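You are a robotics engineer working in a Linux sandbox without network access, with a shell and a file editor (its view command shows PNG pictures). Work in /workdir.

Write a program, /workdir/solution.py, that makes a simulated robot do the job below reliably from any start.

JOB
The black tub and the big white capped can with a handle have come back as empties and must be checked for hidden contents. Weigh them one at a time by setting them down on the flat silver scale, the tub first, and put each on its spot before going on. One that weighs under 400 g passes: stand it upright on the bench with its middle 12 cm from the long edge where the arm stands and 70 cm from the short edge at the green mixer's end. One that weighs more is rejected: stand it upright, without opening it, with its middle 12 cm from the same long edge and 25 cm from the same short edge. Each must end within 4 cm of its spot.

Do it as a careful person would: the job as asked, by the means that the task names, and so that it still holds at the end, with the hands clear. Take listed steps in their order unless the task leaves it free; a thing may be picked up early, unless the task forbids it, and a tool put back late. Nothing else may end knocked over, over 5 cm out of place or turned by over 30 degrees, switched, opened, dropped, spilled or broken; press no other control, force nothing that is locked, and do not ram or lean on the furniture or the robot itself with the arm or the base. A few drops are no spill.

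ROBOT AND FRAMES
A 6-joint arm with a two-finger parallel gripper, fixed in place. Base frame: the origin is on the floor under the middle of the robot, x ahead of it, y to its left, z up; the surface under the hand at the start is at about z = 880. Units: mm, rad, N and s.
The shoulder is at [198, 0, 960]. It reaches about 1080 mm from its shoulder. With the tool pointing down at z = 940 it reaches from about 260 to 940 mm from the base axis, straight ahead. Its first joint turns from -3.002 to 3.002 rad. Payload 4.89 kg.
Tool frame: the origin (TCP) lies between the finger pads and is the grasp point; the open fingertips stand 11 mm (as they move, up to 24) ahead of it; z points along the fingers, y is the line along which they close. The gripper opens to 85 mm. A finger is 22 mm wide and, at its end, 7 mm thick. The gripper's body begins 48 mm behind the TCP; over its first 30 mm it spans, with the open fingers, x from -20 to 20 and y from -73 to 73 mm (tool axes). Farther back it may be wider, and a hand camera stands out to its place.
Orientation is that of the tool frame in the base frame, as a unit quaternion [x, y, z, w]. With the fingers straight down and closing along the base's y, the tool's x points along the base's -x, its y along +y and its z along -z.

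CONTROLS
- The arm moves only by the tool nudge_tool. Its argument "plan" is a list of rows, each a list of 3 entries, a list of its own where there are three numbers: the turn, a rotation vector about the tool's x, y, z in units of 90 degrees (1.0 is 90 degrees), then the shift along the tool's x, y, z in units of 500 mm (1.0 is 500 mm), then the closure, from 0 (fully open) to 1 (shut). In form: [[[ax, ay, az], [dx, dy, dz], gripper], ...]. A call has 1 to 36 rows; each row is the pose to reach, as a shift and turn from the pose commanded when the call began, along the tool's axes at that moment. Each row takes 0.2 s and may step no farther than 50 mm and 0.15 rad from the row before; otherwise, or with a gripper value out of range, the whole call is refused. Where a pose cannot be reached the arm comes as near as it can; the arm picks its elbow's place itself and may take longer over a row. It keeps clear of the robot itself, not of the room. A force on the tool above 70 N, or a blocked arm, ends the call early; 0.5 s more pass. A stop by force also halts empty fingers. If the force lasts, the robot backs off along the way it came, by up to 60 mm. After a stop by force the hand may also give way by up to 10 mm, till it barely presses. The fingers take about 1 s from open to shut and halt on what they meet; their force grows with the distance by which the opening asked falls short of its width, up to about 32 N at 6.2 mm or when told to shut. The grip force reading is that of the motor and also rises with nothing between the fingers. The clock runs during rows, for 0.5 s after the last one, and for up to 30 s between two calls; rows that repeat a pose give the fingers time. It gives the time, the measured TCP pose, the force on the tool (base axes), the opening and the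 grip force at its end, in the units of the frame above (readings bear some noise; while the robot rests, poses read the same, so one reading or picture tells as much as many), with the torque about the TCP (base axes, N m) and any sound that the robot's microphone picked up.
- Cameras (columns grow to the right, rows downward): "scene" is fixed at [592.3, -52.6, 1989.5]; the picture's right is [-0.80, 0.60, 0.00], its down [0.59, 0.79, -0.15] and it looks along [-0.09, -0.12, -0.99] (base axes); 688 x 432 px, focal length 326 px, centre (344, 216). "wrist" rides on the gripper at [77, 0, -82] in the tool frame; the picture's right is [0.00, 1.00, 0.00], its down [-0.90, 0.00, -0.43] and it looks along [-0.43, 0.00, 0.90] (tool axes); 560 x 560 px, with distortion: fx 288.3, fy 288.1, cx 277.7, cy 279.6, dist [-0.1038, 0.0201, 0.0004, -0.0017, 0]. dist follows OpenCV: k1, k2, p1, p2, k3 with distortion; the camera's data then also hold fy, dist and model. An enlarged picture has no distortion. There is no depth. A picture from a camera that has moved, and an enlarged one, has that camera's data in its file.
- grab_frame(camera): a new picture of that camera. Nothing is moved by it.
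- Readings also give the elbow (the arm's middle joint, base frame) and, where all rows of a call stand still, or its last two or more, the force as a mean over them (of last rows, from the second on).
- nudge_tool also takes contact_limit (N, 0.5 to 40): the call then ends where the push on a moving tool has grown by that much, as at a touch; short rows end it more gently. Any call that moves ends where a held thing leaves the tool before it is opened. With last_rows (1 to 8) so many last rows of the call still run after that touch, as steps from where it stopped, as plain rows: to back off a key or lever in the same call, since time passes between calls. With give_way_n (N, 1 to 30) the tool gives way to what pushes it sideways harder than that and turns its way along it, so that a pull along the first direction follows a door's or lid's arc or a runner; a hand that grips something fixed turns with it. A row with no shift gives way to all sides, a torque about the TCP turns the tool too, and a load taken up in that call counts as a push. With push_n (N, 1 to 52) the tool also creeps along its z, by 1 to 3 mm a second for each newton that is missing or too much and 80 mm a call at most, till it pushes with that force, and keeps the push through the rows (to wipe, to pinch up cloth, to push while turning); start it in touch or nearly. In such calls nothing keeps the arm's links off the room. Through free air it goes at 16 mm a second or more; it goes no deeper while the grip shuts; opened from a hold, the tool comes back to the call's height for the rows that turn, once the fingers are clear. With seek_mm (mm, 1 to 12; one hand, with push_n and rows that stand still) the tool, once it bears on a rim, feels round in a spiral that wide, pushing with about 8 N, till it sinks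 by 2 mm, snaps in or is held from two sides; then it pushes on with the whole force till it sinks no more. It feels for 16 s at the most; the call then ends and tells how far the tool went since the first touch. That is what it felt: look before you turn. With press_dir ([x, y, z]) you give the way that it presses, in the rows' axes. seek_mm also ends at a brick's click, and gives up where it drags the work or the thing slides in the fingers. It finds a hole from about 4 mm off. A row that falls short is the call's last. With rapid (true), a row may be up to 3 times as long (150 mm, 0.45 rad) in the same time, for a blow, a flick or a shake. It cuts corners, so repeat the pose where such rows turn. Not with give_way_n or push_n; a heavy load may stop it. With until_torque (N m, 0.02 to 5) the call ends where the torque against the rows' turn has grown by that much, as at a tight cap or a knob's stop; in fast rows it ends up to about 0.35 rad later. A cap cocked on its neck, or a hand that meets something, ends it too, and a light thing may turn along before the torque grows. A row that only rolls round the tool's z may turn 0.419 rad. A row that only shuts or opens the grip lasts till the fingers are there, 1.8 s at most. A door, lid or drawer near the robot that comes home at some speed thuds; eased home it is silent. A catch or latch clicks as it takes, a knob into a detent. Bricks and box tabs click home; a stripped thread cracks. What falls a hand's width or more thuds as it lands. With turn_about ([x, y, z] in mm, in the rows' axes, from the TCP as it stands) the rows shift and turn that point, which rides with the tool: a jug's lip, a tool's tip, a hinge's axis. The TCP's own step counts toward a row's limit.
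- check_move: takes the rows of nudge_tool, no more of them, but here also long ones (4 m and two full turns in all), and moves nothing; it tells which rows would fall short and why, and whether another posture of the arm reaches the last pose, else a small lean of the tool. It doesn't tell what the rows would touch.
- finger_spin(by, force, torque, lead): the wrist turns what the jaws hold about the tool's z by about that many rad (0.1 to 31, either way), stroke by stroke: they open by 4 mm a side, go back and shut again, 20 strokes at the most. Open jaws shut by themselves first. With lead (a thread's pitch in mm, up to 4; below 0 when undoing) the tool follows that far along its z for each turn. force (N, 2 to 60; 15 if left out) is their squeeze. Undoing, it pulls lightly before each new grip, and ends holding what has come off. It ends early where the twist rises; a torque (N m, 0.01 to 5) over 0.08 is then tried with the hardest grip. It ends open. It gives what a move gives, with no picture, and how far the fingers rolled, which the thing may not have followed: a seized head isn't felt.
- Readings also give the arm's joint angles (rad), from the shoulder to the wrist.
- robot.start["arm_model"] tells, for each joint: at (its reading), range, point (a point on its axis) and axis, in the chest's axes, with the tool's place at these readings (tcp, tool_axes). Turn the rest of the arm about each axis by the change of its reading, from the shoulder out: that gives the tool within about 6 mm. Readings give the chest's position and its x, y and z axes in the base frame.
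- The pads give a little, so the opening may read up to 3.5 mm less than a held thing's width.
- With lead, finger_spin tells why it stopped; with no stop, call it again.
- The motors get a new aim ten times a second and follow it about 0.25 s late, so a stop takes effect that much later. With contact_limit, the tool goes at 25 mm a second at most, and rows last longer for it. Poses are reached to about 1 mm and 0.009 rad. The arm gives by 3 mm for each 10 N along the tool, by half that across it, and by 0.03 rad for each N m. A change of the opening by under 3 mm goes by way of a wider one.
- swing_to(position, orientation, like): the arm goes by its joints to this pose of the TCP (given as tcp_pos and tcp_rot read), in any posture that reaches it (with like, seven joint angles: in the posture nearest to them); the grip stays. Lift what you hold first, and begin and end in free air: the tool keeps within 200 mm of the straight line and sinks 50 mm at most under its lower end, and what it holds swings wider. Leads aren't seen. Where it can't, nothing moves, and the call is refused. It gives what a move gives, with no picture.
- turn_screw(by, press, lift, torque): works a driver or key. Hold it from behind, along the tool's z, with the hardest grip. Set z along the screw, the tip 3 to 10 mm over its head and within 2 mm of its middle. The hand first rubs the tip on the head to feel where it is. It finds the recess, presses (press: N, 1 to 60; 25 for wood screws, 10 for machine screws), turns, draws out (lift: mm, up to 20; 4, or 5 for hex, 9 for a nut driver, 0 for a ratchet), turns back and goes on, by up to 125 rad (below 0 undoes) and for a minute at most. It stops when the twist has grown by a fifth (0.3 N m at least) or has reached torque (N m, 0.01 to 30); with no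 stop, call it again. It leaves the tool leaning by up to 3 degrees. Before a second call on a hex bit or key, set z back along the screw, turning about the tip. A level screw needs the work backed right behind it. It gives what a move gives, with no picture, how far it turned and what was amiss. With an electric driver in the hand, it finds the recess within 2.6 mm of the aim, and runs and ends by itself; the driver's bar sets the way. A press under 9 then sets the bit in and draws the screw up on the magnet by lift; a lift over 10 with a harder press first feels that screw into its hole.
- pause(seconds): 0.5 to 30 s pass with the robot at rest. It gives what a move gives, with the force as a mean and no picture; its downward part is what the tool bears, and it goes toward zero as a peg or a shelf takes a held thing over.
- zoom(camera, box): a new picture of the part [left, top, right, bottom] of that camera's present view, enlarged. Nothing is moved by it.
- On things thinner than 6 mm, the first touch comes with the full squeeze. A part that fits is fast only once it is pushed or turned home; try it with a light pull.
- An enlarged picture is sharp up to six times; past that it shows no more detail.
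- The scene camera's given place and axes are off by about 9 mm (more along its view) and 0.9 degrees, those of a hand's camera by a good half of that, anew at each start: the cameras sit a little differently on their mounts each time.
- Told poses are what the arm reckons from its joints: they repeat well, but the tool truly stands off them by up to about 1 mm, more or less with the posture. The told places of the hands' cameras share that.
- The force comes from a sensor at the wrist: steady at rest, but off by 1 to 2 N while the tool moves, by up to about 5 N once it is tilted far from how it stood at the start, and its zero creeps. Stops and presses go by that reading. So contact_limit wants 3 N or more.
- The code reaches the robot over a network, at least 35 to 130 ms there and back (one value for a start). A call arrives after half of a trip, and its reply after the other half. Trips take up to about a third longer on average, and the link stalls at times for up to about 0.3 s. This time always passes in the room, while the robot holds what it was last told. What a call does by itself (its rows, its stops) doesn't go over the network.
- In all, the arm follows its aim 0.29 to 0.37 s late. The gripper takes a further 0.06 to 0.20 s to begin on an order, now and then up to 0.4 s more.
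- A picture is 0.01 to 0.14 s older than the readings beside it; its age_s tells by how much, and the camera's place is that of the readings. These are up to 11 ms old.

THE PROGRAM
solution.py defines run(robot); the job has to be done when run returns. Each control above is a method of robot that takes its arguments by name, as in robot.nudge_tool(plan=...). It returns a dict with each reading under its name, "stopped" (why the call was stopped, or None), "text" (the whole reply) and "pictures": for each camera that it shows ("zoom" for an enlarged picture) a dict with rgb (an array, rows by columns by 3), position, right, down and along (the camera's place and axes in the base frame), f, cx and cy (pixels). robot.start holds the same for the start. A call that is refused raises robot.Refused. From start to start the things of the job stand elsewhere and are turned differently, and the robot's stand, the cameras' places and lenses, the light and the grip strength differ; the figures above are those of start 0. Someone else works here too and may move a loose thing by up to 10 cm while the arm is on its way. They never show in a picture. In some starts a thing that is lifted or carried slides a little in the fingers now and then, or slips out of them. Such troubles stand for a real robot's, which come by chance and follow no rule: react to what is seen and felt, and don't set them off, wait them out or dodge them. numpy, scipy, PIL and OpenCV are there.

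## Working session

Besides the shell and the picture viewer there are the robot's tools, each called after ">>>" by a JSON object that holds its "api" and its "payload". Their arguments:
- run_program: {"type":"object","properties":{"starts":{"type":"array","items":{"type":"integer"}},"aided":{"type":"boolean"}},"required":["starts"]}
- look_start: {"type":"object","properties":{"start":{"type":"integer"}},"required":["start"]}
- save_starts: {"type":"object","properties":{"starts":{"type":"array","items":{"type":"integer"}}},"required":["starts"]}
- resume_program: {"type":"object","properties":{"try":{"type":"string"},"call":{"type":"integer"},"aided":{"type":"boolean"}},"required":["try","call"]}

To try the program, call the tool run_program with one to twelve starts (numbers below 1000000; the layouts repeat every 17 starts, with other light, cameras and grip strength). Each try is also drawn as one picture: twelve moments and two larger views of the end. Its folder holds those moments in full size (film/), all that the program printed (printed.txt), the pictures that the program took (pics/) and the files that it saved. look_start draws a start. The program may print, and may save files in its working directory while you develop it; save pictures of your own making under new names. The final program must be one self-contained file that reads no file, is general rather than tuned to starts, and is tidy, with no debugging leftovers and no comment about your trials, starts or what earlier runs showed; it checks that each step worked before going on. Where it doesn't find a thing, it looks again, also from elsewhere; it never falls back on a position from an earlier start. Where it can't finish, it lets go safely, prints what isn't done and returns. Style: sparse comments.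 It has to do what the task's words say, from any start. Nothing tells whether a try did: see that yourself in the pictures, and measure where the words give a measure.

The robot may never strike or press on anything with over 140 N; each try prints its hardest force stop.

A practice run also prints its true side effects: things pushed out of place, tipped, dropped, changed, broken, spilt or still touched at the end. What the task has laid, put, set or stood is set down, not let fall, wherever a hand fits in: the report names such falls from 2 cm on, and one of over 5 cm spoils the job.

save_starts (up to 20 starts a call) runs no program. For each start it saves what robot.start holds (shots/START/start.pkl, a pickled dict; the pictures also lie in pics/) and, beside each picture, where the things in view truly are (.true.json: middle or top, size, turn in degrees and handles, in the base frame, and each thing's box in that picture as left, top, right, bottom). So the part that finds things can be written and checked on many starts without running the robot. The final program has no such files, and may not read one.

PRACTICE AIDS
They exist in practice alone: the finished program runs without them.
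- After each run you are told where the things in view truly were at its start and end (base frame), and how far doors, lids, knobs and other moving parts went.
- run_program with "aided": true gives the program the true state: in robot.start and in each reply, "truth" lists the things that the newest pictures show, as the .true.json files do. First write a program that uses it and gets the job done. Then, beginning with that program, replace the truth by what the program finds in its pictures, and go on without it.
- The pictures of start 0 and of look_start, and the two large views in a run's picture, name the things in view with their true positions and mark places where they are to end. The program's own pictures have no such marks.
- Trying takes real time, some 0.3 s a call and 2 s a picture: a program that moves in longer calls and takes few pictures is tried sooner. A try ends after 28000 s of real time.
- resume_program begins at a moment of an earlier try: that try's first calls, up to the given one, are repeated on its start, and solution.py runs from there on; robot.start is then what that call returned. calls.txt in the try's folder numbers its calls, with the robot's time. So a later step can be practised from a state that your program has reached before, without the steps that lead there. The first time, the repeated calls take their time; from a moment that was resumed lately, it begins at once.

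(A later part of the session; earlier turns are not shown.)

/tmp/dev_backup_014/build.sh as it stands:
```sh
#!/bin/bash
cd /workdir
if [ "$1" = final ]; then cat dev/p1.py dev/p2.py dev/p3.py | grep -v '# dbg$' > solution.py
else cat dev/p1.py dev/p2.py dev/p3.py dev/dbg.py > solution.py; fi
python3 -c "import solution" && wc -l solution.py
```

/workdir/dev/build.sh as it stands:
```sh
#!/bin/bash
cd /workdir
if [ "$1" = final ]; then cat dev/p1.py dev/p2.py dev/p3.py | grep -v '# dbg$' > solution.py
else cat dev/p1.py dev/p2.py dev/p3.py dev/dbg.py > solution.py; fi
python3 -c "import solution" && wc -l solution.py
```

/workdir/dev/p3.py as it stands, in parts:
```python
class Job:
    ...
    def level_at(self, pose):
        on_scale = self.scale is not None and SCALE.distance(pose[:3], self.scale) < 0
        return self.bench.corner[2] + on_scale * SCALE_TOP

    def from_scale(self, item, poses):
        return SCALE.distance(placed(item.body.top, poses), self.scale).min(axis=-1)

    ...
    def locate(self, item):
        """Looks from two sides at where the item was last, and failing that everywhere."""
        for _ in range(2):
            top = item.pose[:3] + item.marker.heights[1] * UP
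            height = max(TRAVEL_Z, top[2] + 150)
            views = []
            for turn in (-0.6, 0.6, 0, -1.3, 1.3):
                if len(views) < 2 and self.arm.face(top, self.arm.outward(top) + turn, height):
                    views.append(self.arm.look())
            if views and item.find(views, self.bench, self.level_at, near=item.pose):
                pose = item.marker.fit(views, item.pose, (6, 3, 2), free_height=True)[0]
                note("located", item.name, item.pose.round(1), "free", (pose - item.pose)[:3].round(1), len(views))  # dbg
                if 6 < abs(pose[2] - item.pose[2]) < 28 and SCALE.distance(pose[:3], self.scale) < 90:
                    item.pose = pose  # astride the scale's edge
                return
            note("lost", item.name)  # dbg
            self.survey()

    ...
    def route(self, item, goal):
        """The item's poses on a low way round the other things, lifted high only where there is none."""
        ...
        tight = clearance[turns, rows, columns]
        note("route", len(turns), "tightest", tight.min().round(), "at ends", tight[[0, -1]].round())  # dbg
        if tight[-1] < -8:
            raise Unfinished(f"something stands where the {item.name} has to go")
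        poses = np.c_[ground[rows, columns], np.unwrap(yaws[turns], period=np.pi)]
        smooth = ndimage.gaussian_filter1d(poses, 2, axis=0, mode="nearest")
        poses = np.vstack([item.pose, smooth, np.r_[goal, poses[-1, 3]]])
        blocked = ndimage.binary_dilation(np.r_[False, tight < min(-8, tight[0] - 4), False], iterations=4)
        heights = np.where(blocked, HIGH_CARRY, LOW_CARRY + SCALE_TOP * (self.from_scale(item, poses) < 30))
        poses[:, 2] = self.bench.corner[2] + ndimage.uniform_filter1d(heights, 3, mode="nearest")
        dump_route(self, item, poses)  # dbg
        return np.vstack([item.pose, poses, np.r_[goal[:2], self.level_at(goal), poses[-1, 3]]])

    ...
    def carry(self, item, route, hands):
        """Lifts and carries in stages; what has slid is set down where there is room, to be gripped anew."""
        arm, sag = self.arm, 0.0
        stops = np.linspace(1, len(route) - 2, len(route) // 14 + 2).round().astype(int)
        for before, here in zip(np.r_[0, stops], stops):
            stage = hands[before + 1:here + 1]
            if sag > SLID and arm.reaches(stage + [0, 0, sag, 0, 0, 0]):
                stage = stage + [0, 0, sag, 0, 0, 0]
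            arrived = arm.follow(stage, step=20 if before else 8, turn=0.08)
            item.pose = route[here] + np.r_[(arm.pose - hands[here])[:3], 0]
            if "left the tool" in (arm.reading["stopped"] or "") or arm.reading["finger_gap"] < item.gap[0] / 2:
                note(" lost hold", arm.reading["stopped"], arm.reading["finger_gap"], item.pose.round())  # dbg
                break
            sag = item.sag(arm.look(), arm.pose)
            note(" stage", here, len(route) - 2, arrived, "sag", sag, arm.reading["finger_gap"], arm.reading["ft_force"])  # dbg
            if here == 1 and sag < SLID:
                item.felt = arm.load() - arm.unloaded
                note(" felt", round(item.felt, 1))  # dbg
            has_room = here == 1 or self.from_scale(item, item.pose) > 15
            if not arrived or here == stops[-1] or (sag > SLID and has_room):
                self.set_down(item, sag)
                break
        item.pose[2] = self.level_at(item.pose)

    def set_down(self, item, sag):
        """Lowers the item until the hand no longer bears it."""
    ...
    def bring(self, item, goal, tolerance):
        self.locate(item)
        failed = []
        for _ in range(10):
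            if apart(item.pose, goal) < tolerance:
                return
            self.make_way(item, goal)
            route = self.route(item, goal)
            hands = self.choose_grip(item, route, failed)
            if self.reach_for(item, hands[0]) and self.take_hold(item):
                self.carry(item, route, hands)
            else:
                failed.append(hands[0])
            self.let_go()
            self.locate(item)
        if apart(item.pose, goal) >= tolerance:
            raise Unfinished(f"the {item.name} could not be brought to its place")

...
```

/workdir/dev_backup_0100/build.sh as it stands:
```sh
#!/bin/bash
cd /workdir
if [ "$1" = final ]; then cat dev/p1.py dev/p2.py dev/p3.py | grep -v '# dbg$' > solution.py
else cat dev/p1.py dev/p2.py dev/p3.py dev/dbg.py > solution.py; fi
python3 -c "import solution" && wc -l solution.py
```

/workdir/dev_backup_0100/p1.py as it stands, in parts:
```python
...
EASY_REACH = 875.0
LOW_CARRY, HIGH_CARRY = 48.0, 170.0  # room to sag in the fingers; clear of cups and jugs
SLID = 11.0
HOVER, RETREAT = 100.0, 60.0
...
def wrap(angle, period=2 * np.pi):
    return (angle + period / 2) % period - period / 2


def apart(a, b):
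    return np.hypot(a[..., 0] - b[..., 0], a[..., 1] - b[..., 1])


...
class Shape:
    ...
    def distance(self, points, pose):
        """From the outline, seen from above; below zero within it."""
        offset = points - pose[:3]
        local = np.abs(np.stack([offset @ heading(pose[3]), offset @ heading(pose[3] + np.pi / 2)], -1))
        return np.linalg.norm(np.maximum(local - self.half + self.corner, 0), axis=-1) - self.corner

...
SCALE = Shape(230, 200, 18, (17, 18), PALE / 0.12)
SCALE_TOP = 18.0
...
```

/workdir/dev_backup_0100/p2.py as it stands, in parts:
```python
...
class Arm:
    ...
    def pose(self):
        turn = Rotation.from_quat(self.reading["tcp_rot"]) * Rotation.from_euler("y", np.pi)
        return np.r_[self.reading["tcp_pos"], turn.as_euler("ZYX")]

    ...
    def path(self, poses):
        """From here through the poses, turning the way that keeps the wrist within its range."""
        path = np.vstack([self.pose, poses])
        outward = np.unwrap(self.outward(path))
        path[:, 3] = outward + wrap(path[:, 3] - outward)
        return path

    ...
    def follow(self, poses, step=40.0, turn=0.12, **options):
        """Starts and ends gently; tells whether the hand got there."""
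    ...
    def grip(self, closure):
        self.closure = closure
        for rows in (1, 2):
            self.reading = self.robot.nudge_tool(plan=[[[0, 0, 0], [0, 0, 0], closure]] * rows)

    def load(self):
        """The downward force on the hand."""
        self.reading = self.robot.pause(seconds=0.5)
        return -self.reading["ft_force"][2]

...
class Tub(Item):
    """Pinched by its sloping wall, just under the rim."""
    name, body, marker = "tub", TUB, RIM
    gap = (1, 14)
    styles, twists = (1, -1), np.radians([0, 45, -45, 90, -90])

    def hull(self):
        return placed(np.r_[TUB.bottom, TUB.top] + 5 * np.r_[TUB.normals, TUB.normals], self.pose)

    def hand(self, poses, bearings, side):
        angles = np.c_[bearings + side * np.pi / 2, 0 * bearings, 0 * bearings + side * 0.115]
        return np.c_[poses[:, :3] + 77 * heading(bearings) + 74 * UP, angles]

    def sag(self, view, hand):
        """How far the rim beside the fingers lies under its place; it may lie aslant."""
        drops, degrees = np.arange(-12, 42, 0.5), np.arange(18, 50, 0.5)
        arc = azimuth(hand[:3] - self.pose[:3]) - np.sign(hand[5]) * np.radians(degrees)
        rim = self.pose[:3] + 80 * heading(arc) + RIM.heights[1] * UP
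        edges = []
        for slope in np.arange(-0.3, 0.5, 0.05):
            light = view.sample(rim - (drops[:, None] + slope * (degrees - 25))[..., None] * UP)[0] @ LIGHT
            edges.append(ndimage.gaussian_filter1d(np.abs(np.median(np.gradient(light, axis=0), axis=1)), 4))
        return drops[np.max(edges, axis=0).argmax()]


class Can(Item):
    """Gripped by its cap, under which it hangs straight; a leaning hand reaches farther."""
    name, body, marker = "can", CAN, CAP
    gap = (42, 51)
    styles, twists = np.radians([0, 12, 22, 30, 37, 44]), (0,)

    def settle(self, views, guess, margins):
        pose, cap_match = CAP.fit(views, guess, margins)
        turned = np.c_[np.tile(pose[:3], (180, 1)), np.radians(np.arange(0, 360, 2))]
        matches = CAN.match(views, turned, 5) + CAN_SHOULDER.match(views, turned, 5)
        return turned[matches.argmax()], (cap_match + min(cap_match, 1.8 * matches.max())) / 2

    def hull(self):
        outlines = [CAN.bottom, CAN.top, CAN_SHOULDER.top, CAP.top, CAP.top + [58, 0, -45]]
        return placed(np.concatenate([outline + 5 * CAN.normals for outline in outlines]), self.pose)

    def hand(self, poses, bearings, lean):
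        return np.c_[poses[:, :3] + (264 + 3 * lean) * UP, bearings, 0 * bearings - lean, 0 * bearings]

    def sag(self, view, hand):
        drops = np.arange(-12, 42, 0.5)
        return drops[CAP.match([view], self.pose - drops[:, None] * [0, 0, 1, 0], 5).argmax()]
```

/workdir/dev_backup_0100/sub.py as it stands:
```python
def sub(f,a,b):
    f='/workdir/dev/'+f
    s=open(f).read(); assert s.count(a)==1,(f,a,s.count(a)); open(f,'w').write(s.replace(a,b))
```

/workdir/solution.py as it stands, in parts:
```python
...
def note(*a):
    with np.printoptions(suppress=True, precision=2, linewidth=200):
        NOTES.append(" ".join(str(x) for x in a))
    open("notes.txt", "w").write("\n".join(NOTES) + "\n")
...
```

```bash
cd /workdir && for s in 204 206 208 210 213 215; do echo == $s; grep -A3 INJECT runs/024_start$s/notes.txt | grep -E "INJECT|located|lost" | cut -c1-120; done; echo; awk '/INJECT drop can/{f=1} f' runs/024_start204/notes.txt | grep -v "^  check" | head -24 | cut -c1-160; echo;  awk '/INJECT drop tub/{f=1} f' runs/024_start210/notes.txt | grep -v -E "^  check|stage|display|bears|felt" | head -60 | cut -c1-130
```

```text
== 204
INJECT drop tub edge distance 21 [ 628.3 -411.3  946.     0. ]
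located tub [ 613.2 -397.8  880.     0. ] free [-0.1  0.6 14.7] 2
INJECT drop tub edge distance 13 [ 633.6 -416.6  946.     0. ]
located tub [ 621.1 -396.   880.     0. ] free [-0.6 -0.2 14.6] 2
INJECT drop can edge distance 51 [ 649.5 -347.7  946.     4.8]
located can [ 629.6 -307.8  880.     4.7] free [-1.4  0.3  5.2] 2
== 206
INJECT drop tub edge distance -8 [ 446.4 -397.6  946.     0. ]
located tub [ 449.6 -396.2  898.     0. ] free [0.  0.  0.3] 2
INJECT drop tub edge distance 7 [ 441.1 -381.7  946.     0. ]
located tub [ 425.  -363.5  880.     0. ] free [-0.1  0.6 15.6] 2
INJECT drop can edge distance -10 [ 490.5 -356.9  946.     1.5]
located can [ 434.7 -308.1  880.     3.3] free [-1.5  1.1  8.4] 2
INJECT drop can edge distance 42 [ 499.4 -291.5  946.     1.4]
located can [ 509.6 -232.6  880.     1.3] free [-2.1  0.   4.5] 2
== 208
INJECT drop tub edge distance 49 [ 559.8 -356.   946.     0. ]
located tub [ 555.  -347.3  880.     0. ] free [-1.8  0.9 11. ] 2
INJECT drop tub edge distance 49 [ 564.5 -351.3  946.     0. ]
located tub [ 538.7 -349.2  880.     0. ] free [ 0.6 -0.3 -1.4] 2
INJECT drop can edge distance 4 [ 590.4 -389.   946.     4. ]
lost can
== 210
INJECT drop tub edge distance -18 [ 553.8 -431.7  946.     0. ]
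located tub [ 481.2 -369.1  880.     0. ] free [0.  0.  0.7] 2
INJECT drop tub edge distance 32 [ 522.  -389.3  946.     0. ]
located tub [ 509.7 -370.6  880.     0. ] free [-0.6  0.3 12.3] 2
INJECT drop can edge distance 53 [ 601.  -309.1  946.     1.4]
located can [628.8 -40.5 880.    0.1] free [  8.3  13.7 -11.8] 2
INJECT drop can edge distance 36 [ 598.  -327.4  946.     1.4]
located can [ 523.  -285.2  880.     3.6] free [-0.9 -0.3  0.8] 2
== 213
INJECT drop tub edge distance 41 [ 520.3 -387.4  946.     0. ]
located tub [ 508.5 -360.7  880.     0. ] free [-1.8  1.   9.8] 2
INJECT drop tub edge distance -18 [ 642.1 -523.2  946.     0. ]
located tub [ 637.3 -519.   898.     0. ] free [ 0.3 -0.6 -0.2] 2
INJECT drop can edge distance 18 [ 558.1 -381.5  946.     1.7]
located can [ 450.  -362.8  880.     1. ] free [ 0.   0.4 -0.8] 2
INJECT drop can edge distance 11 [ 557.5 -392.3  946.     1.3]
located can [ 470.  -351.3  880.     1.3] free [-0.3 -0.1  0.6] 2
== 215
INJECT drop tub edge distance 30 [ 467.2 -439.7  946.     0. ]
located tub [ 452.1 -431.9  880.     0. ] free [ 0.6  0.9 14.7] 2
INJECT drop tub edge distance 0 [ 486.4 -462.9  946.     0. ]
located tub [ 464. -446.  880.    0.] free [ 2.1 -1.6 17.4] 2
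INJECT drop can edge distance -9 [ 499.8 -461.4  946.     4.4]
located can [ 432.4 -416.3  880.     3.9] free [-0.6  1.4  6.9] 2
INJECT drop can edge distance -16 [ 499.6 -471.4  946.     4.4]
lost can

INJECT drop can edge distance 51 [ 649.5 -347.7  946.     4.8]
located can [ 629.6 -307.8  880.     4.7] free [-1.4  0.3  5.2] 2
route 34 tightest 49.0 at ends [59. 57.]
grip [330. -30.   0.] to 300.0 cost 87
 see [ 6.8 -4.6] 0.69
 see [ 19.2 -13.2] 0.52
located can [ 630.2 -308.7  880.     4.7] free [-1.5  0.9  4.8] 2
route 33 tightest 49.0 at ends [63. 57.]
grip [  0. -30.   0.] to -30.0 cost 98
 see [7.4 0.8] 0.75
 see [20.6 -0.4] 0.54
located can [ 630.2 -309.3  880.     4.7] free [-1.5  1.6  4.9] 2
route 33 tightest 49.0 at ends [63. 57.]
grip [300. -44.   0.] to 270.0 cost 129
 see [ 4.2 -9.2] 0.37
located can [ 630.8 -309.3  880.     4.7] free [-2.1  1.5  5.1] 2
route 33 tightest 49.0 at ends [65. 57.]
grip [330. -30.   0.] to 300.0 cost 147
 see [ 5.6 -3. ] 0.7
 see [ 19.4 -12.2] 0.52
located can [ 630.2 -309.3  880.     4.7] free [-1.7  1.4  4.9] 2
route 33 tightest 49.0 at ends [65. 57.]
grip [  0. -30.   0.] to -30.0 cost 158
 see [7.8 1.6] 0.74

INJECT drop tub edge distance -18 [ 553.8 -431.7  946.     0. ]
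located tub [ 481.2 -369.1  880.     0. ] free [0.  0.  0.7] 2
route 29 tightest 54.0 at ends [98. 54.]
grip [-30.   0.  -7.] to -30.0 cost 0
 see [-0.4  0.4] 0.75
 see [17.2 -6.4] 0.16
located tub [ 404.2 -361.8  880.     0. ] free [-0.4  0.   0.9] 2
route 37 tightest 54.0 at ends [103.  54.]
grip [-30.   0.  -7.] to -30.0 cost 0
 see [-0.6 -0.4] 0.72
 see [-0.8  1.6] 0.64
 gap 5.3 41.1
 touch at 1.9 True
located tub [ 629.1 -513.4  898.     0. ] free [ 0.  -1.   0.3] 2
located tub [ 629.1 -514.   898.     0. ] free [ 0.  -0.4  0.9] 2
route 42 tightest 54.0 at ends [ 54. 141.]
grip [-45.   0.  -7.] to -45.0 cost 1
 see [ 1.2 -0.4] 0.73
 see [ 1.4 -1.2] 0.72
 gap 3.5 38.9
INJECT drop tub edge distance 32 [ 522.  -389.3  946.     0. ]
located tub [ 509.7 -370.6  880.     0. ] free [-0.6  0.3 12.3] 2
route 17 tightest 98.0 at ends [ 98. 141.]
grip [315.   0.   7.] to 315.0 cost 0
 see [-2.6 -2.6] 0.54
 see [-4.6  1.2] 0.58
 gap 5.5 41.5
 touch at 15.2 True
located tub [ 505.1 -370.6  880.     0. ] free [-0.5  0.9 13.1] 2
route 17 tightest 99.0 at ends [ 99. 141.]
grip [315.   0.   7.] to 315.0 cost 0
 see [-2.8 -3. ] 0.52
 see [-4.6 -3.6] 0.51
 gap 4.8 40.5
 touch at 16.8 True
located tub [ 500.2 -368.8  880.     0. ] free [-0.9  0.9 12.5] 2
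route 16 tightest 103.0 at ends [103. 141.]
grip [315.   0.   7.] to 315.0 cost 0
 see [-2.8 -3.2] 0.54
 see [-4.4  0.8] 0.58
 gap 2.9 38.3
 touch at 15.3 True
located tub [ 430.  -288.8  880.     0. ] free [0.6 0.  0.1] 2
scale match 0.71
things [ 431.2 -288.5  880.     0. ] [622.4 -42.1 880.    0.1] [ 620.52 -506.61  880.      5.5 ]
located can [622.1 -42.1 880.    0.1] free [ 1.1 -0.3 -2.6] 2
route 63 tightest 28.0 at ends [76. 48.]
grip [285. -12.   0.] to 330.0 cost 51
 see [0.  0.2] 0.68
 see [0.  0.2] 0.69
 gap 46.9 41.2
INJECT drop can edge distance 53 [ 601.  -309.1  946.     1.4]
located can [628.8 -40.5 880.    0.1] free [  8.3  13.7 -11.8] 2
route 64 tightest 28.0 at ends [69. 48.]
grip [285. -12.   0.] to 330.0 cost 51
 see [-1.2 -2.8] 0.68
 see [-1.  -3.2] 0.69
 gap 46.9 42.0
 touch at 1.2 True
located can [ 633.7 -518.5  898.     0.8] free [ 0.7 -0.3 -0.6] 2
```

View /workdir/runs/024_start204/film.png

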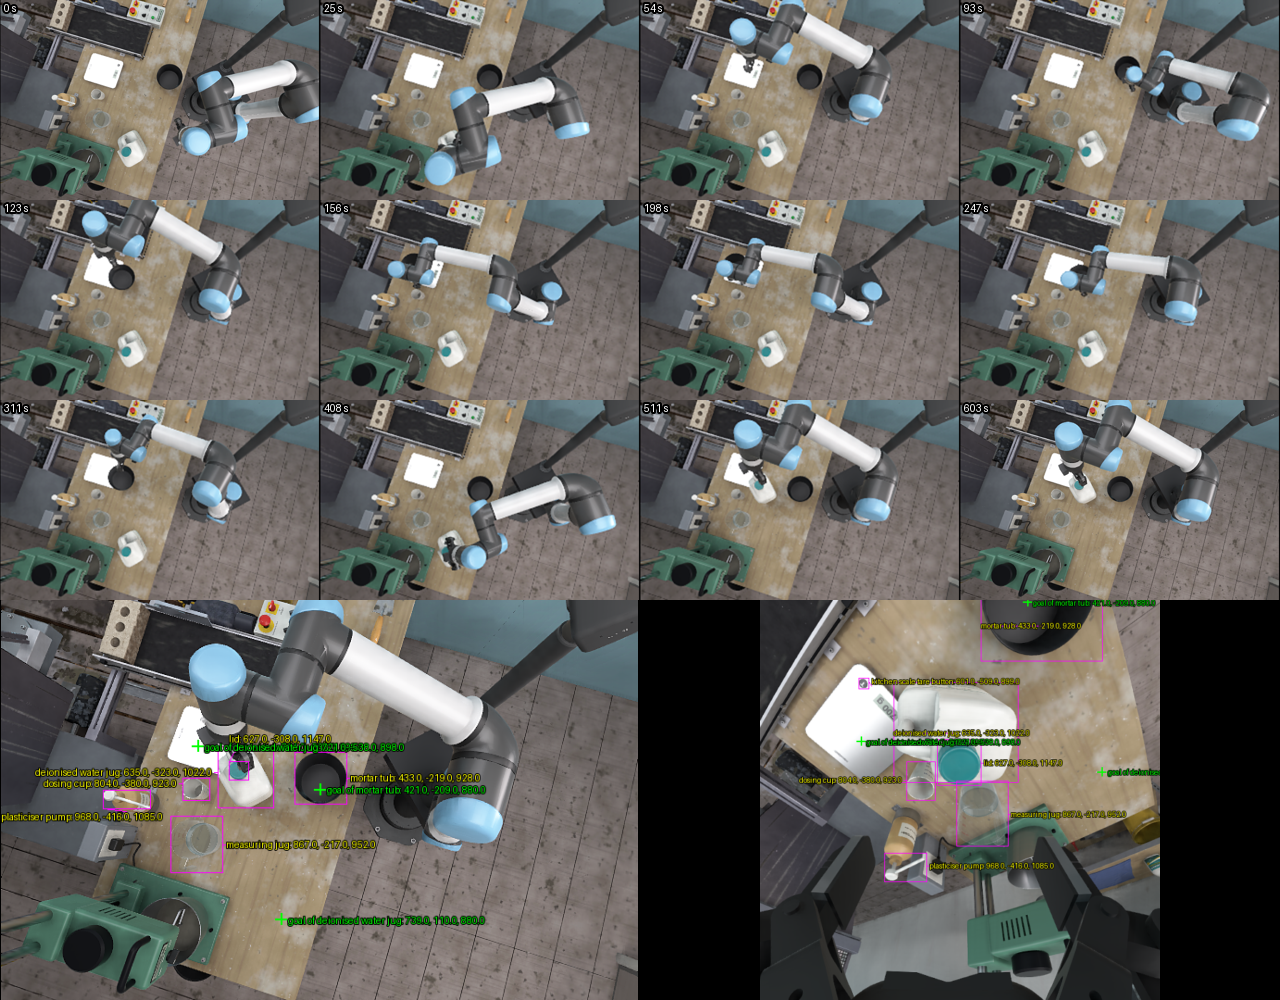

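```bash
cd /workdir && python3 - <<'EOF'
import sys; sys.path.insert(0,'dev')
from sub import sub
sub('p1.py', '''LOW_CARRY, HIGH_CARRY = 48.0, 170.0  # room to sag in the fingers; clear of cups and jugs
''', '''HIGH_CARRY = 170.0  # clear of cups and jugs
''')
sub('p2.py', '''    gap = (1, 14)
''', '''    gap = (1, 14)
    lift = 48.0  # room to sag in the fingers
''')
sub('p2.py', '''    gap = (42, 51)
''', '''    gap = (42, 51)
    lift = 30.0  # tall and heavy: a longer fall may topple it
''')
sub('p3.py', 'LOW_CARRY + SCALE_TOP', 'item.lift + SCALE_TOP')
sub('p3.py', '''                if 6 < abs(pose[2] - item.pose[2]) < 28 and SCALE.distance(pose[:3], self.scale) < 90:
                    item.pose = pose  # astride the scale's edge
''', '''                pose[2] += 2  # the marker's rounded top reads low
                if 4 < abs(pose[2] - item.pose[2]) < 28 and -40 < SCALE.distance(pose[:3], self.scale) < 140:
                    item.pose = pose  # astride the scale's edge
''')
sub('p3.py', '''        """Lifts and carries in stages; what has slid is set down where there is room, to be gripped anew."""
        arm, sag = self.arm, 0.0
''', '''        """Goes in stages, setting the item down early if it slides; tells whether the hold lasted."""
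        arm, sag = self.arm, 0.0
        stood_flat = abs(item.pose[2] - self.level_at(item.pose)) < 4
''')
sub('p3.py', '''                note(" lost hold", arm.reading["stopped"], arm.reading["finger_gap"], item.pose.round())  # dbg
                break
''', '''                note(" lost hold", arm.reading["stopped"], arm.reading["finger_gap"], item.pose.round())  # dbg
                return False
''')
sub('p3.py', '''            has_room = here == 1 or self.from_scale(item, item.pose) > 15
''', '''            has_room = (here == 1 and stood_flat) or self.from_scale(item, item.pose) > 15
''')
sub('p3.py', '''                self.set_down(item, sag)
                break
        item.pose[2] = self.level_at(item.pose)
''', '''                self.set_down(item, sag)
                return True
''')
sub('p3.py', '''        failed = []
        for _ in range(10):
            if apart(item.pose, goal) < tolerance:
                return
''', '''        failed, fallen = [], False
        for _ in range(10):
            if apart(item.pose, goal) < tolerance and not fallen:
                return
''')
sub('p3.py', '''                self.carry(item, route, hands)
            else:
''', '''                fallen = not self.carry(item, route, hands)
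                item.pose[2] = self.level_at(item.pose)
            else:
''')
EOF
cat > dev/inject.py <<'EOF'


_carry = Job.carry
DONE = {}
RNG = []
def carry(self, item, route, hands):
    if not RNG:
        RNG.append(np.random.default_rng(int(abs(self.robot.start["tcp_pos"][0]) * 10) + 1))
    d = SCALE.distance(route[:, :3], self.scale)
    key = (item.name, bool(d[-1] < 0))
    n = DONE.get(key, 0)
    if n < (2 if item.name == "can" else 1) and ((d[0] < 0) != (d[-1] < 0) or item.name == "tub"):
        DONE[key] = n + 1
        want = RNG[0].uniform(-20, 55)
        i = 1 + np.abs(d[1:-1] - want).argmin()
        if item.name == "tub" and d[-1] > 0:
            i = len(route) - 2
        self.arm.follow(hands[1:2], step=8)
        if self.arm.reading["stopped"]:
            note("real slip"); return False
        item.felt = self.arm.load() - self.arm.unloaded
        if i > 1:
            self.arm.follow(hands[2:i + 1], step=20, turn=0.08)
        item.pose = route[i].copy()
        note("INJECT drop", item.name, "edge distance", round(d[i]), item.pose.round(1), "yaw to scale", round(np.degrees(wrap(item.pose[3] - self.scale[3], np.pi))))
        self.arm.grip(0.0)
        return False
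    return _carry(self, item, route, hands)
Job.carry = carry
EOF
dev/build.sh && cat dev/inject.py >> solution.py && python3 -c "import solution"; sed -n '/def carry/,/def set_down/p' dev/p3.py | grep -v 'dbg$'
```

```text
1061 solution.py
    def carry(self, item, route, hands):
        """Goes in stages, setting the item down early if it slides; tells whether the hold lasted."""
        arm, sag = self.arm, 0.0
        stood_flat = abs(item.pose[2] - self.level_at(item.pose)) < 4
        stops = np.linspace(1, len(route) - 2, len(route) // 14 + 2).round().astype(int)
        for before, here in zip(np.r_[0, stops], stops):
            stage = hands[before + 1:here + 1]
            if sag > SLID and arm.reaches(stage + [0, 0, sag, 0, 0, 0]):
                stage = stage + [0, 0, sag, 0, 0, 0]
            arrived = arm.follow(stage, step=20 if before else 8, turn=0.08)
            item.pose = route[here] + np.r_[(arm.pose - hands[here])[:3], 0]
            if "left the tool" in (arm.reading["stopped"] or "") or arm.reading["finger_gap"] < item.gap[0] / 2:
                return False
            sag = item.sag(arm.look(), arm.pose)
            if here == 1 and sag < SLID:
                item.felt = arm.load() - arm.unloaded
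            has_room = (here == 1 and stood_flat) or self.from_scale(item, item.pose) > 15
            if not arrived or here == stops[-1] or (sag > SLID and has_room):
                self.set_down(item, sag)
                return True

    def set_down(self, item, sag):
```

>>> {"api": "run_program", "payload": {"starts": [204,206,208,210,213,215]}}

```text
start 204: the program ran to its end; ended at 586 s after 405 calls; force stops 0; side effects: none; picture: runs/025_start204/film.png
truly, at the start (base frame, mm): mortar tub middle [344.0, -260.0, 928.0], turned -94.0 degrees; kitchen scale pan top [721.0, -537.0, 898.0], turned -135.0 degrees; bench front strip top [336.0, -308.0, 880.0], turned -135.0 degrees; deionised water jug middle [747.0, 13.0, 1014.0], turned -87.0 degrees; lid middle [747.0, 13.0, 1140.0], turned -87.0 degrees
truly, at the end (base frame, mm): mortar tub middle [422.0, -205.0, 928.0], turned -92.0 degrees; kitchen scale pan top [720.0, -538.0, 898.0], turned -136.0 degrees; bench front strip top [336.0, -308.0, 880.0], turned -135.0 degrees; deionised water jug middle [748.0, 107.0, 1014.0], turned -60.0 degrees; lid middle [748.0, 107.0, 1140.0], turned -60.0 degrees; mixer switch middle [973.0, 31.0, 1157.0], turned to -60.0 degrees (shut -60.0, open 60.0); mixer head middle [1086.0, -81.0, 1180.0], slid to 0.0 (shut 0.0, open 170.0)
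truly, parts that move: kitchen scale tare button slides from 0 (shut) to 2 (open) mm: -0 at the start, -0 to -0 on the way, -0 at the end; mixer switch turns from -60 (shut) to 60 (open) degrees: -60 at the start, -60 to -60 on the way, -60 at the end; belt start button slides from 0 (shut) to 4 (open) mm: -0 at the start, -0 to -0 on the way, -0 at the end; belt direction switch turns from -35 (shut) to 35 (open) degrees: -35 at the start, -35 to -35 on the way, -35 at the end; plasticiser pump slides from 0 (shut) to 13 (open) mm: -0 at the start, -0 to -0 on the way, -0 at the end; emergency stop slides from 0 (shut) to 7 (open) mm: 0 at the start, 0 to 0 on the way, 0 at the end; mixer head slides from 0 (shut) to 170 (open) mm: 0 at the start, 0 to 0 on the way, 0 at the end; mixer paddle turns from 0 (shut) to 360 (open) degrees: -0 at the start, -0 to -0 on the way, -0 at the end
The tub weighs 140 g: passed.
The can weighs 1590 g: rejected.
Both are weighed and stand on their spots.

start 206: the program ran to its end; ended at 515 s after 375 calls; force stops 0; side effects: none; picture: runs/025_start206/film.png
truly, at the start (base frame, mm): mortar tub middle [124.0, -545.0, 928.0], turned 33.0 degrees; kitchen scale pan top [533.0, -490.0, 898.0], turned -135.0 degrees; bench front strip top [230.0, -343.0, 880.0], turned -135.0 degrees; deionised water jug middle [573.0, -39.0, 1014.0], turned 27.0 degrees; lid middle [573.0, -39.0, 1140.0], turned 27.0 degrees; mixer switch middle [867.0, -4.0, 1157.0], turned to -60.0 degrees (shut -60.0, open 60.0)
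truly, at the end (base frame, mm): mortar tub middle [299.0, -238.0, 928.0], turned 9.0 degrees; kitchen scale pan top [533.0, -491.0, 898.0], turned -135.0 degrees; bench front strip top [230.0, -343.0, 880.0], turned -135.0 degrees; deionised water jug middle [644.0, 63.0, 1014.0], turned 58.0 degrees; lid middle [644.0, 63.0, 1140.0], turned 58.0 degrees; mixer switch middle [867.0, -4.0, 1157.0], turned to -60.0 degrees (shut -60.0, open 60.0); measuring jug middle [679.0, -170.0, 952.0], turned 45.0 degrees; mixer head middle [980.0, -117.0, 1180.0], slid to 0.0 (shut 0.0, open 170.0)
truly, parts that move: mixer switch turns from -60 (shut) to 60 (open) degrees: -60 at the start, -60 to -60 on the way, -60 at the end; kitchen scale tare button slides from 0 (shut) to 2 (open) mm: -0 at the start, -0 to -0 on the way, -0 at the end; plasticiser pump slides from 0 (shut) to 13 (open) mm: -0 at the start, -0 to -0 on the way, -0 at the end; mixer head slides from 0 (shut) to 170 (open) mm: 0 at the start, 0 to 0 on the way, 0 at the end; mixer paddle turns from 0 (shut) to 360 (open) degrees: -0 at the start, -0 to -0 on the way, -0 at the end; belt start button slides from 0 (shut) to 4 (open) mm: -0 at the start, -0 to -0 on the way, -0 at the end; belt direction switch turns from -35 (shut) to 35 (open) degrees: -35 at the start, -35 to -35 on the way, -35 at the end; belt stop button slides from 0 (shut) to 4 (open) mm: -0 at the start, -0 to -0 on the way, -0 at the end
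The tub weighs 140 g: passed.
The can weighs 1590 g: rejected.
Both are weighed and stand on their spots.

start 208: the program ran to its end; ended at 577 s after 372 calls; force stops 0; side effects: none; picture: runs/025_start208/film.png
truly, at the start (base frame, mm): mortar tub middle [358.0, -348.0, 928.0], turned 119.0 degrees; kitchen scale pan top [680.0, -496.0, 898.0], turned -135.0 degrees; bench front strip top [301.0, -272.0, 880.0], turned -135.0 degrees; deionised water jug middle [539.0, 13.0, 1014.0], turned -158.0 degrees; lid middle [539.0, 13.0, 1140.0], turned -158.0 degrees
truly, at the end (base frame, mm): mortar tub middle [391.0, -179.0, 928.0], turned 161.0 degrees; kitchen scale pan top [682.0, -498.0, 898.0], turned -135.0 degrees; bench front strip top [301.0, -272.0, 880.0], turned -135.0 degrees; deionised water jug middle [710.0, 142.0, 1014.0], turned -86.0 degrees; lid middle [710.0, 142.0, 1140.0], turned -86.0 degrees; mixer switch middle [938.0, 67.0, 1157.0], turned to -60.0 degrees (shut -60.0, open 60.0); mixer head middle [1050.0, -46.0, 1180.0], slid to 0.0 (shut 0.0, open 170.0)
truly, parts that move: kitchen scale tare button slides from 0 (shut) to 2 (open) mm: -0 at the start, -0 to -0 on the way, -0 at the end; mixer switch turns from -60 (shut) to 60 (open) degrees: -60 at the start, -60 to -60 on the way, -60 at the end; mixer head slides from 0 (shut) to 170 (open) mm: 0 at the start, 0 to 0 on the way, 0 at the end; plasticiser pump slides from 0 (shut) to 13 (open) mm: -0 at the start, -0 to -0 on the way, -0 at the end; belt start button slides from 0 (shut) to 4 (open) mm: -0 at the start, -0 to -0 on the way, -0 at the end; belt direction switch turns from -35 (shut) to 35 (open) degrees: -35 at the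 start, -35 to -35 on the way, -35 at the end; emergency stop slides from 0 (shut) to 7 (open) mm: 0 at the start, 0 to 0 on the way, 0 at the end; feed power switch turns from 0 (shut) to 90 (open) degrees: 90 at the start, 90 to 90 on the way, 90 at the end
The tub weighs 140 g: passed.
The can weighs 1590 g: rejected.
Both are weighed and stand on their spots.

start 210: the program ran to its end; ended at 574 s after 401 calls; force stops 0; side effects: none; picture: runs/025_start210/film.png
truly, at the start (base frame, mm): mortar tub middle [346.0, -408.0, 928.0], turned 154.0 degrees; kitchen scale pan top [629.0, -515.0, 898.0], turned -135.0 degrees; bench front strip top [336.0, -378.0, 880.0], turned -135.0 degrees; deionised water jug middle [622.0, -42.0, 1014.0], turned 3.0 degrees; lid middle [622.0, -42.0, 1140.0], turned 3.0 degrees; kitchen scale tare button middle [509.0, -487.0, 899.0], slid to -0.0 (shut 0.0, open 2.0); dosing cup middle [711.0, -358.0, 923.0], turned -135.0 degrees
truly, at the end (base frame, mm): mortar tub middle [422.0, -281.0, 928.0], turned 161.0 degrees; kitchen scale pan top [628.0, -516.0, 898.0], turned -135.0 degrees; bench front strip top [336.0, -378.0, 880.0], turned -135.0 degrees; deionised water jug middle [743.0, 37.0, 1014.0], turned 36.0 degrees; lid middle [743.0, 37.0, 1140.0], turned 36.0 degrees; mixer switch middle [973.0, -40.0, 1157.0], turned to -60.0 degrees (shut -60.0, open 60.0); measuring jug middle [775.0, -195.0, 952.0], turned 45.0 degrees; mixer head middle [1086.0, -152.0, 1180.0], slid to 0.0 (shut 0.0, open 170.0)
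truly, parts that move: kitchen scale tare button slides from 0 (shut) to 2 (open) mm: -0 at the start, -0 to -0 on the way, -0 at the end; mixer switch turns from -60 (shut) to 60 (open) degrees: -60 at the start, -60 to -60 on the way, -60 at the end; belt start button slides from 0 (shut) to 4 (open) mm: -0 at the start, -0 to -0 on the way, -0 at the end; plasticiser pump slides from 0 (shut) to 13 (open) mm: -0 at the start, -0 to -0 on the way, -0 at the end; mixer paddle turns from 0 (shut) to 360 (open) degrees: -0 at the start, -0 to -0 on the way, -0 at the end; mixer head slides from 0 (shut) to 170 (open) mm: 0 at the start, 0 to 0 on the way, 0 at the end
The tub weighs 140 g: passed.
The can weighs 1590 g: rejected.
Both are weighed and stand on their spots.

start 213: the program ran to its end; ended at 639 s after 430 calls; force stops 0; side effects: none; picture: runs/025_start213/film.png
truly, at the start (base frame, mm): mortar tub middle [147.0, -488.0, 928.0], turned -36.0 degrees; kitchen scale pan top [634.0, -521.0, 898.0], turned -135.0 degrees; bench front strip top [265.0, -308.0, 880.0], turned -135.0 degrees; deionised water jug middle [495.0, -4.0, 1014.0], turned 142.0 degrees; kitchen scale tare button middle [515.0, -493.0, 899.0], slid to -0.0 (shut 0.0, open 2.0); belt start button middle [175.0, -679.0, 943.0], slid to -0.0 (shut 0.0, open 4.0); belt direction switch middle [220.0, -723.0, 944.0], turned to -35.0 degrees (shut -35.0, open 35.0); emergency stop middle [276.0, -779.0, 961.0], slid to 0.0 (shut 0.0, open 7.0)
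truly, at the end (base frame, mm): mortar tub middle [352.0, -210.0, 928.0], turned -55.0 degrees; kitchen scale pan top [634.0, -522.0, 898.0], turned -135.0 degrees; bench front strip top [265.0, -308.0, 880.0], turned -135.0 degrees; deionised water jug middle [673.0, 109.0, 1014.0], turned 97.0 degrees; lid middle [673.0, 109.0, 1140.0], turned 97.0 degrees; mixer switch middle [902.0, 31.0, 1157.0], turned to -60.0 degrees (shut -60.0, open 60.0); mixer head middle [1015.0, -81.0, 1180.0], slid to 0.0 (shut 0.0, open 170.0)
truly, parts that move: kitchen scale tare button slides from 0 (shut) to 2 (open) mm: -0 at the start, -0 to -0 on the way, -0 at the end; belt start button slides from 0 (shut) to 4 (open) mm: -0 at the start, -0 to -0 on the way, -0 at the end; belt direction switch turns from -35 (shut) to 35 (open) degrees: -35 at the start, -35 to -35 on the way, -35 at the end; emergency stop slides from 0 (shut) to 7 (open) mm: 0 at the start, 0 to 0 on the way, 0 at the end; plasticiser pump slides from 0 (shut) to 13 (open) mm: -0 at the start, -0 to -0 on the way, -0 at the end; mixer switch turns from -60 (shut) to 60 (open) degrees: -60 at the start, -60 to -60 on the way, -60 at the end; mixer head slides from 0 (shut) to 170 (open) mm: 0 at the start, 0 to 0 on the way, 0 at the end; mixer paddle turns from 0 (shut) to 360 (open) degrees: -0 at the start, -0 to -0 on the way, -0 at the end
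The tub weighs 140 g: passed.
The can weighs 1590 g: rejected.
Both are weighed and stand on their spots.

start 215: the program ran to its end; ended at 524 s after 371 calls; force stops 0; side effects: none; picture: runs/025_start215/film.png
truly, at the start (base frame, mm): mortar tub middle [87.0, -558.0, 928.0], turned 146.0 degrees; kitchen scale pan top [560.0, -575.0, 898.0], turned -135.0 degrees; bench front strip top [265.0, -378.0, 880.0], turned -135.0 degrees; deionised water jug middle [610.0, -62.0, 1014.0], turned -109.0 degrees; lid middle [610.0, -62.0, 1140.0], turned -109.0 degrees; measuring jug middle [707.0, -255.0, 952.0], turned 45.0 degrees; mixer switch middle [902.0, -39.0, 1157.0], turned to -60.0 degrees (shut -60.0, open 60.0); dosing cup middle [643.0, -418.0, 923.0], turned -135.0 degrees
truly, at the end (base frame, mm): mortar tub middle [354.0, -282.0, 928.0], turned 137.0 degrees; kitchen scale pan top [561.0, -577.0, 898.0], turned -135.0 degrees; bench front strip top [265.0, -378.0, 880.0], turned -135.0 degrees; deionised water jug middle [674.0, 28.0, 1014.0], turned -89.0 degrees; lid middle [674.0, 28.0, 1140.0], turned -89.0 degrees; mixer switch middle [902.0, -39.0, 1157.0], turned to -60.0 degrees (shut -60.0, open 60.0); mixer head middle [1015.0, -152.0, 1180.0], slid to 0.0 (shut 0.0, open 170.0); measuring jug middle [707.0, -255.0, 952.0], turned 45.0 degrees
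truly, parts that move: mixer switch turns from -60 (shut) to 60 (open) degrees: -60 at the start, -60 to -60 on the way, -60 at the end; kitchen scale tare button slides from 0 (shut) to 2 (open) mm: -0 at the start, -0 to 1.9 on the way, -0 at the end; plasticiser pump slides from 0 (shut) to 13 (open) mm: -0 at the start, -0 to -0 on the way, -0 at the end; mixer head slides from 0 (shut) to 170 (open) mm: 0 at the start, 0 to 0 on the way, 0 at the end; mixer paddle turns from 0 (shut) to 360 (open) degrees: -0 at the start, -0 to -0 on the way, -0 at the end; belt start button slides from 0 (shut) to 4 (open) mm: -0 at the start, -0 to -0 on the way, -0 at the end; belt stop button slides from 0 (shut) to 4 (open) mm: -0 at the start, -0 to -0 on the way, -0 at the end; belt direction switch turns from -35 (shut) to 35 (open) degrees: -35 at the start, -35 to -35 on the way, -35 at the end
The tub weighs 140 g: passed.
The can weighs 1590 g: rejected.
Both are weighed and stand on their spots.
```

```bash
cd /workdir && for s in 204 206 208 210 213 215; do echo == $s; grep -v -E "^  check|display|bears|felt|^ see|^route|^grip|^ gap|^scale match|^mount|^short|^things" runs/025_start$s/notes.txt | awk '/^ stage/{if($6>m)m=$6; next} {print; m=0}' | sed -E 's/ +/ /g; s/INJECT drop/DROP/; s/edge distance/d/; s/located/@/' | awk '/DROP|slip|lost|touch/{p=2} p-->0' | cut -c1-70 | tr '\n' '|'; echo; done; tail -22 runs/025_start206/notes.txt | cut -c1-120 | grep -E "located|touch"
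```

```text
== 204
DROP tub d 29 [ 617.7 -411.3 946. 0. ] yaw to scale 45|@ tub [ 608.3 -398.7 880. 0. ] free [-0.3 0.2 14.7] 2| touch at 22.8 True| touch at 22.4 True| touch at 21.0 True|@ tub [ 734.4 -539.6 898. 0. ] free [-0.4 0. 0.7] 2|DROP tub d 309 [ 425. -208. 928. 0.] yaw to scale 45|@ tub [ 426.6 -207.8 880. 0. ] free [ 0. -0.3 0.3] 2| touch at 1.2 True|@ tub [ 422.6 -205.6 880. 0. ] free [-0.2 0.3 0.5] 2|DROP can d 51 [ 649.5 -347.6 928. 4.8] yaw to scale -41|@ can [ 631.1 -310.8 880. 4.6] free [-1.8 0.6 6.5] 2|DROP can d 21 [ 639.6 -399.9 928. 4.6] yaw to scale -51|@ can [ 608.1 -362.7 880. 4.6] free [-1.7 0.9 7.8] 2| touch at 5.5 True|@ can [ 732.6 -550.2 898. 4.4] free [-0.9 0.9 1.5] 2| touch at 1.0 True|@ can [ 717.5 -534.4 898. 4.1] free [-1.1 1.2 1.5] 2|DROP can d 21 [ 645.6 -393.9 928. 4.9] yaw to scale -34|@ can [ 620.8 -344.4 880. 4.7] free [-1.4 0. 6.8] 2| touch at 4.9 True|@ can [748.4 107.4 880. 5.2] free [ 0.9 0.2 -2. ] 2|
== 206
DROP tub d 30 [ 419.6 -371.4 946. 0. ] yaw to scale 45|@ tub [ 419. -351.1 880. 0. ] free [-0.7 0.9 14.7] 2| touch at 23.0 True|@ tub [ 540.3 -499.3 898. 0. ] free [-0.2 0.2 1.4] 2|DROP tub d 190 [ 317.4 -247.4 928. 0. ] yaw to scale 45|@ tub [ 319.6 -241.4 880. 0. ] free [0.4 0. 0.4] 2| touch at 2.6 True|@ tub [ 313.3 -247.5 880. 0. ] free [ 0. -0.4 1. ] 2|DROP can d 51 [ 492.3 -284.4 928. 1.5] yaw to scale -51|@ can [ 501.1 -234.7 880. 1.6] free [-1.9 0.6 4. ] 2|DROP can d 33 [ 489.9 -303.3 928. 1.3] yaw to scale -58|@ can [ 424.1 -261.1 880. 1.3] free [-0.6 -0.1 1.6] 2| touch at 3.5 True|@ can [ 538.7 -491.1 898. 0.5] free [ 0.1 -0.3 -0.7] 2|DROP can d 40 [ 492.7 -295.4 928. 1.3] yaw to scale -62|@ can [ 429. -253.3 880. 1.4] free [-1. -0.1 1.7] 2| touch at 4.3 True|@ can [643.2 62.8 880. 1. ] free [ 1.5 0.1 -2. ] 2|
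== 208
DROP tub d -18 [ 612.3 -399. 946. 0. ] yaw to scale 45|@ tub [ 613.9 -399.5 898. 0. ] free [ 0.3 -0.4 -1.6] 2| touch at 1.7 True|@ tub [ 675.6 -492.2 898. 0. ] free [ 1. -1. -1.] 2|DROP tub d 299 [ 388.3 -173.9 928. 0. ] yaw to scale 45|@ tub [ 389.3 -173.7 880. 0. ] free [ 0.6 -0.3 -1.5] 2| touch at 3.0 True|@ tub [ 388.7 -178.9 880. 0. ] free [ 0.4 -0.3 -1.1] 2|DROP can d 26 [ 586.6 -361. 928. 4. ] yaw to scale -85|@ can [ 528.4 -316.1 880. 3.8] free [-0.6 0.6 1.4] 2|DROP can d 34 [ 572. -365.1 928. 3.8] yaw to scale 83|@ can [ 525.6 -337.4 880. 3.1] free [0. 0. 0.3] 2| touch at 2.4 True|@ can [ 669.9 -493.4 898. 4.7] free [ 0.3 -0.2 -0.8] 2|DROP can d 53 [ 602.2 -307.3 928. 4.6] yaw to scale -51|@ can [ 591.4 -271.3 880. 4.5] free [-1. 0.4 3.2] 2| touch at 3.6 True|@ can [709.3 140.8 880. 4.8] free [ 1.8 0.6 -3.9] 2|
== 210
DROP tub d 16 [ 526.5 -406. 946. 0. ] yaw to scale 45|@ tub [ 510.6 -393.9 880. 0. ] free [ 0.6 -0.1 14.6] 2| touch at 21.2 True|@ tub [ 636.4 -518.3 898. 0. ] free [ 0. -1. 0.3] 2|DROP tub d 176 [ 424.8 -281.4 928. 0. ] yaw to scale 45|@ tub [ 429.4 -284.6 880. 0. ] free [ 0.6 -0.1 -0. ] 2| touch at 3.1 True|@ tub [ 421.5 -281.6 880. 0. ] free [ 0.4 -0.1 -0.2] 2|DROP can d 50 [ 599.8 -307.9 928. 1.4] yaw to scale -56|@ can [ 612.1 -259.7 880. 1.2] free [-2.2 0.3 3.7] 2|DROP can d -15 [ 570.4 -405.7 928. 1.2] yaw to scale -67|@ can [ 561. -413.6 898. 1.4] free [ 1. -1. -2.4] 2| touch at 1.0 True|@ can [ 627. -514.9 898. 0.8] free [ 0.3 -0.3 -0.6] 2|DROP can d 33 [ 596.1 -325.5 928. 1.4] yaw to scale -57|@ can [ 601.8 -267.3 880. 1.4] free [-2.3 0.2 4.2] 2| touch at 8.0 True|@ can [731.8 26.7 880. 0.6] free [ 1.5 0. -3.3] 2| touch at 0.3 True|@ can [743.3 35.7 880. 0.6] free [ 1.5 0.4 -2.9] 2|
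== 213
DROP tub d 18 [ 536.2 -403.3 946. 0. ] yaw to scale 45|@ tub [ 527.9 -380.4 880. 0. ] free [-0.6 0.9 12.8] 2| touch at 21.0 True| touch at 20.3 True|@ tub [ 646.4 -529.2 898. 0. ] free [ 0.7 -1. -1. ] 2| touch at 2.4 True|@ tub [ 627.3 -514.7 898. 0. ] free [ 0.6 -1. -0.6] 2|DROP tub d 283 [ 354.2 -210.6 928. 0. ] yaw to scale 45|@ tub [ 357.9 -209.2 880. 0. ] free [ 0. 0. -1.4] 2| touch at 3.3 True|@ tub [ 351.2 -210.4 880. 0. ] free [ 0. -0.4 -1.8] 2|DROP can d 41 [ 568.1 -339.7 928. 1.7] yaw to scale -38|@ can [ 505.1 -319.8 880. 4. ] free [-1.3 0.5 3.1] 2|DROP can d 48 [ 527.2 -370. 928. 4. ] yaw to scale -85|@ can [ 456.1 -350.1 880. 3.8] free [ 0.3 0.1 -2.1] 2| touch at 6.3 True|@ can [ 633.4 -521.3 898. 1.5] free [0.1 0.2 0.6] 2|DROP can d 49 [ 568.1 -329.1 928. 1.5] yaw to scale -49|@ can [ 506.9 -300.4 880. 1.6] free [-0.4 -0.1 0.6] 2| touch at 6.0 True|@ can [698.5 111.4 880. 1.4] free [ 1.3 0.3 -1.9] 2| touch at 0.8 True|@ can [672.1 108.7 880. 1.7] free [ 1.7 -0.1 -3.1] 2|
== 215
DROP tub d 45 [ 456.7 -429. 946. 0. ] yaw to scale 45|@ tub [ 445.1 -413.8 880. 0. ] free [-0.7 1.5 12.3] 2| touch at 12.9 True|@ tub [ 561.9 -583.8 898. 0. ] free [ 0.2 -0.6 0.4] 2|DROP tub d 220 [ 354.2 -284.1 928. 0. ] yaw to scale 45|@ tub [ 361.5 -282.6 880. 0. ] free [-0.2 0.3 1.1] 2| touch at 3.4 True|@ tub [ 354.8 -283.2 880. 0. ] free [-0.2 -0.1 1. ] 2|DROP can d 44 [ 521.7 -377.3 928. 4.4] yaw to scale -63|@ can [ 513.6 -334.1 880. 4.3] free [-2.1 1.2 6.5] 2|DROP can d -15 [ 496.2 -474.5 928. 4.3] yaw to scale -67|@ can [ 493.3 -489.3 898. 4.5] free [ 0. -0.6 -0.5] 2| touch at 0.4 True|@ can [ 562.1 -581.2 898. 4. ] free [-0.9 0.9 1.8] 2|DROP can d 22 [ 516.3 -403.8 928. 4.5] yaw to scale -55|@ can [ 499.4 -352.6 880. 4.3] free [-2.1 1.3 7.8] 2| touch at 5.6 True|@ can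 [675.1 27.4 880. 4.7] free [ 1.5 -0.3 -2.7] 2|
located can [ 429.  -253.3  880.     1.4] free [-1.  -0.1  1.7] 2
 touch at 4.3 True
located can [643.2  62.8 880.    1. ] free [ 1.5  0.1 -2. ] 2
located tub [ 299.  -238.9  880.     0. ] free [ 0.   0.4 -0.1] 2
located can [643.2  62.8 880.    1. ] free [ 1.5  0.3 -2.4] 2
```

```bash
cd /workdir && dev/build.sh final && grep -c -E "note\(|INJECT|dbg|open\(" solution.py; awk 'length>120{print FILENAME": "FNR": "length}' solution.py; cp solution.py dev/final_v2.py; md5sum solution.py
```

```text
1007 solution.py
0
e3d5100c1b7563fdf482aac0076654a3  solution.py
```

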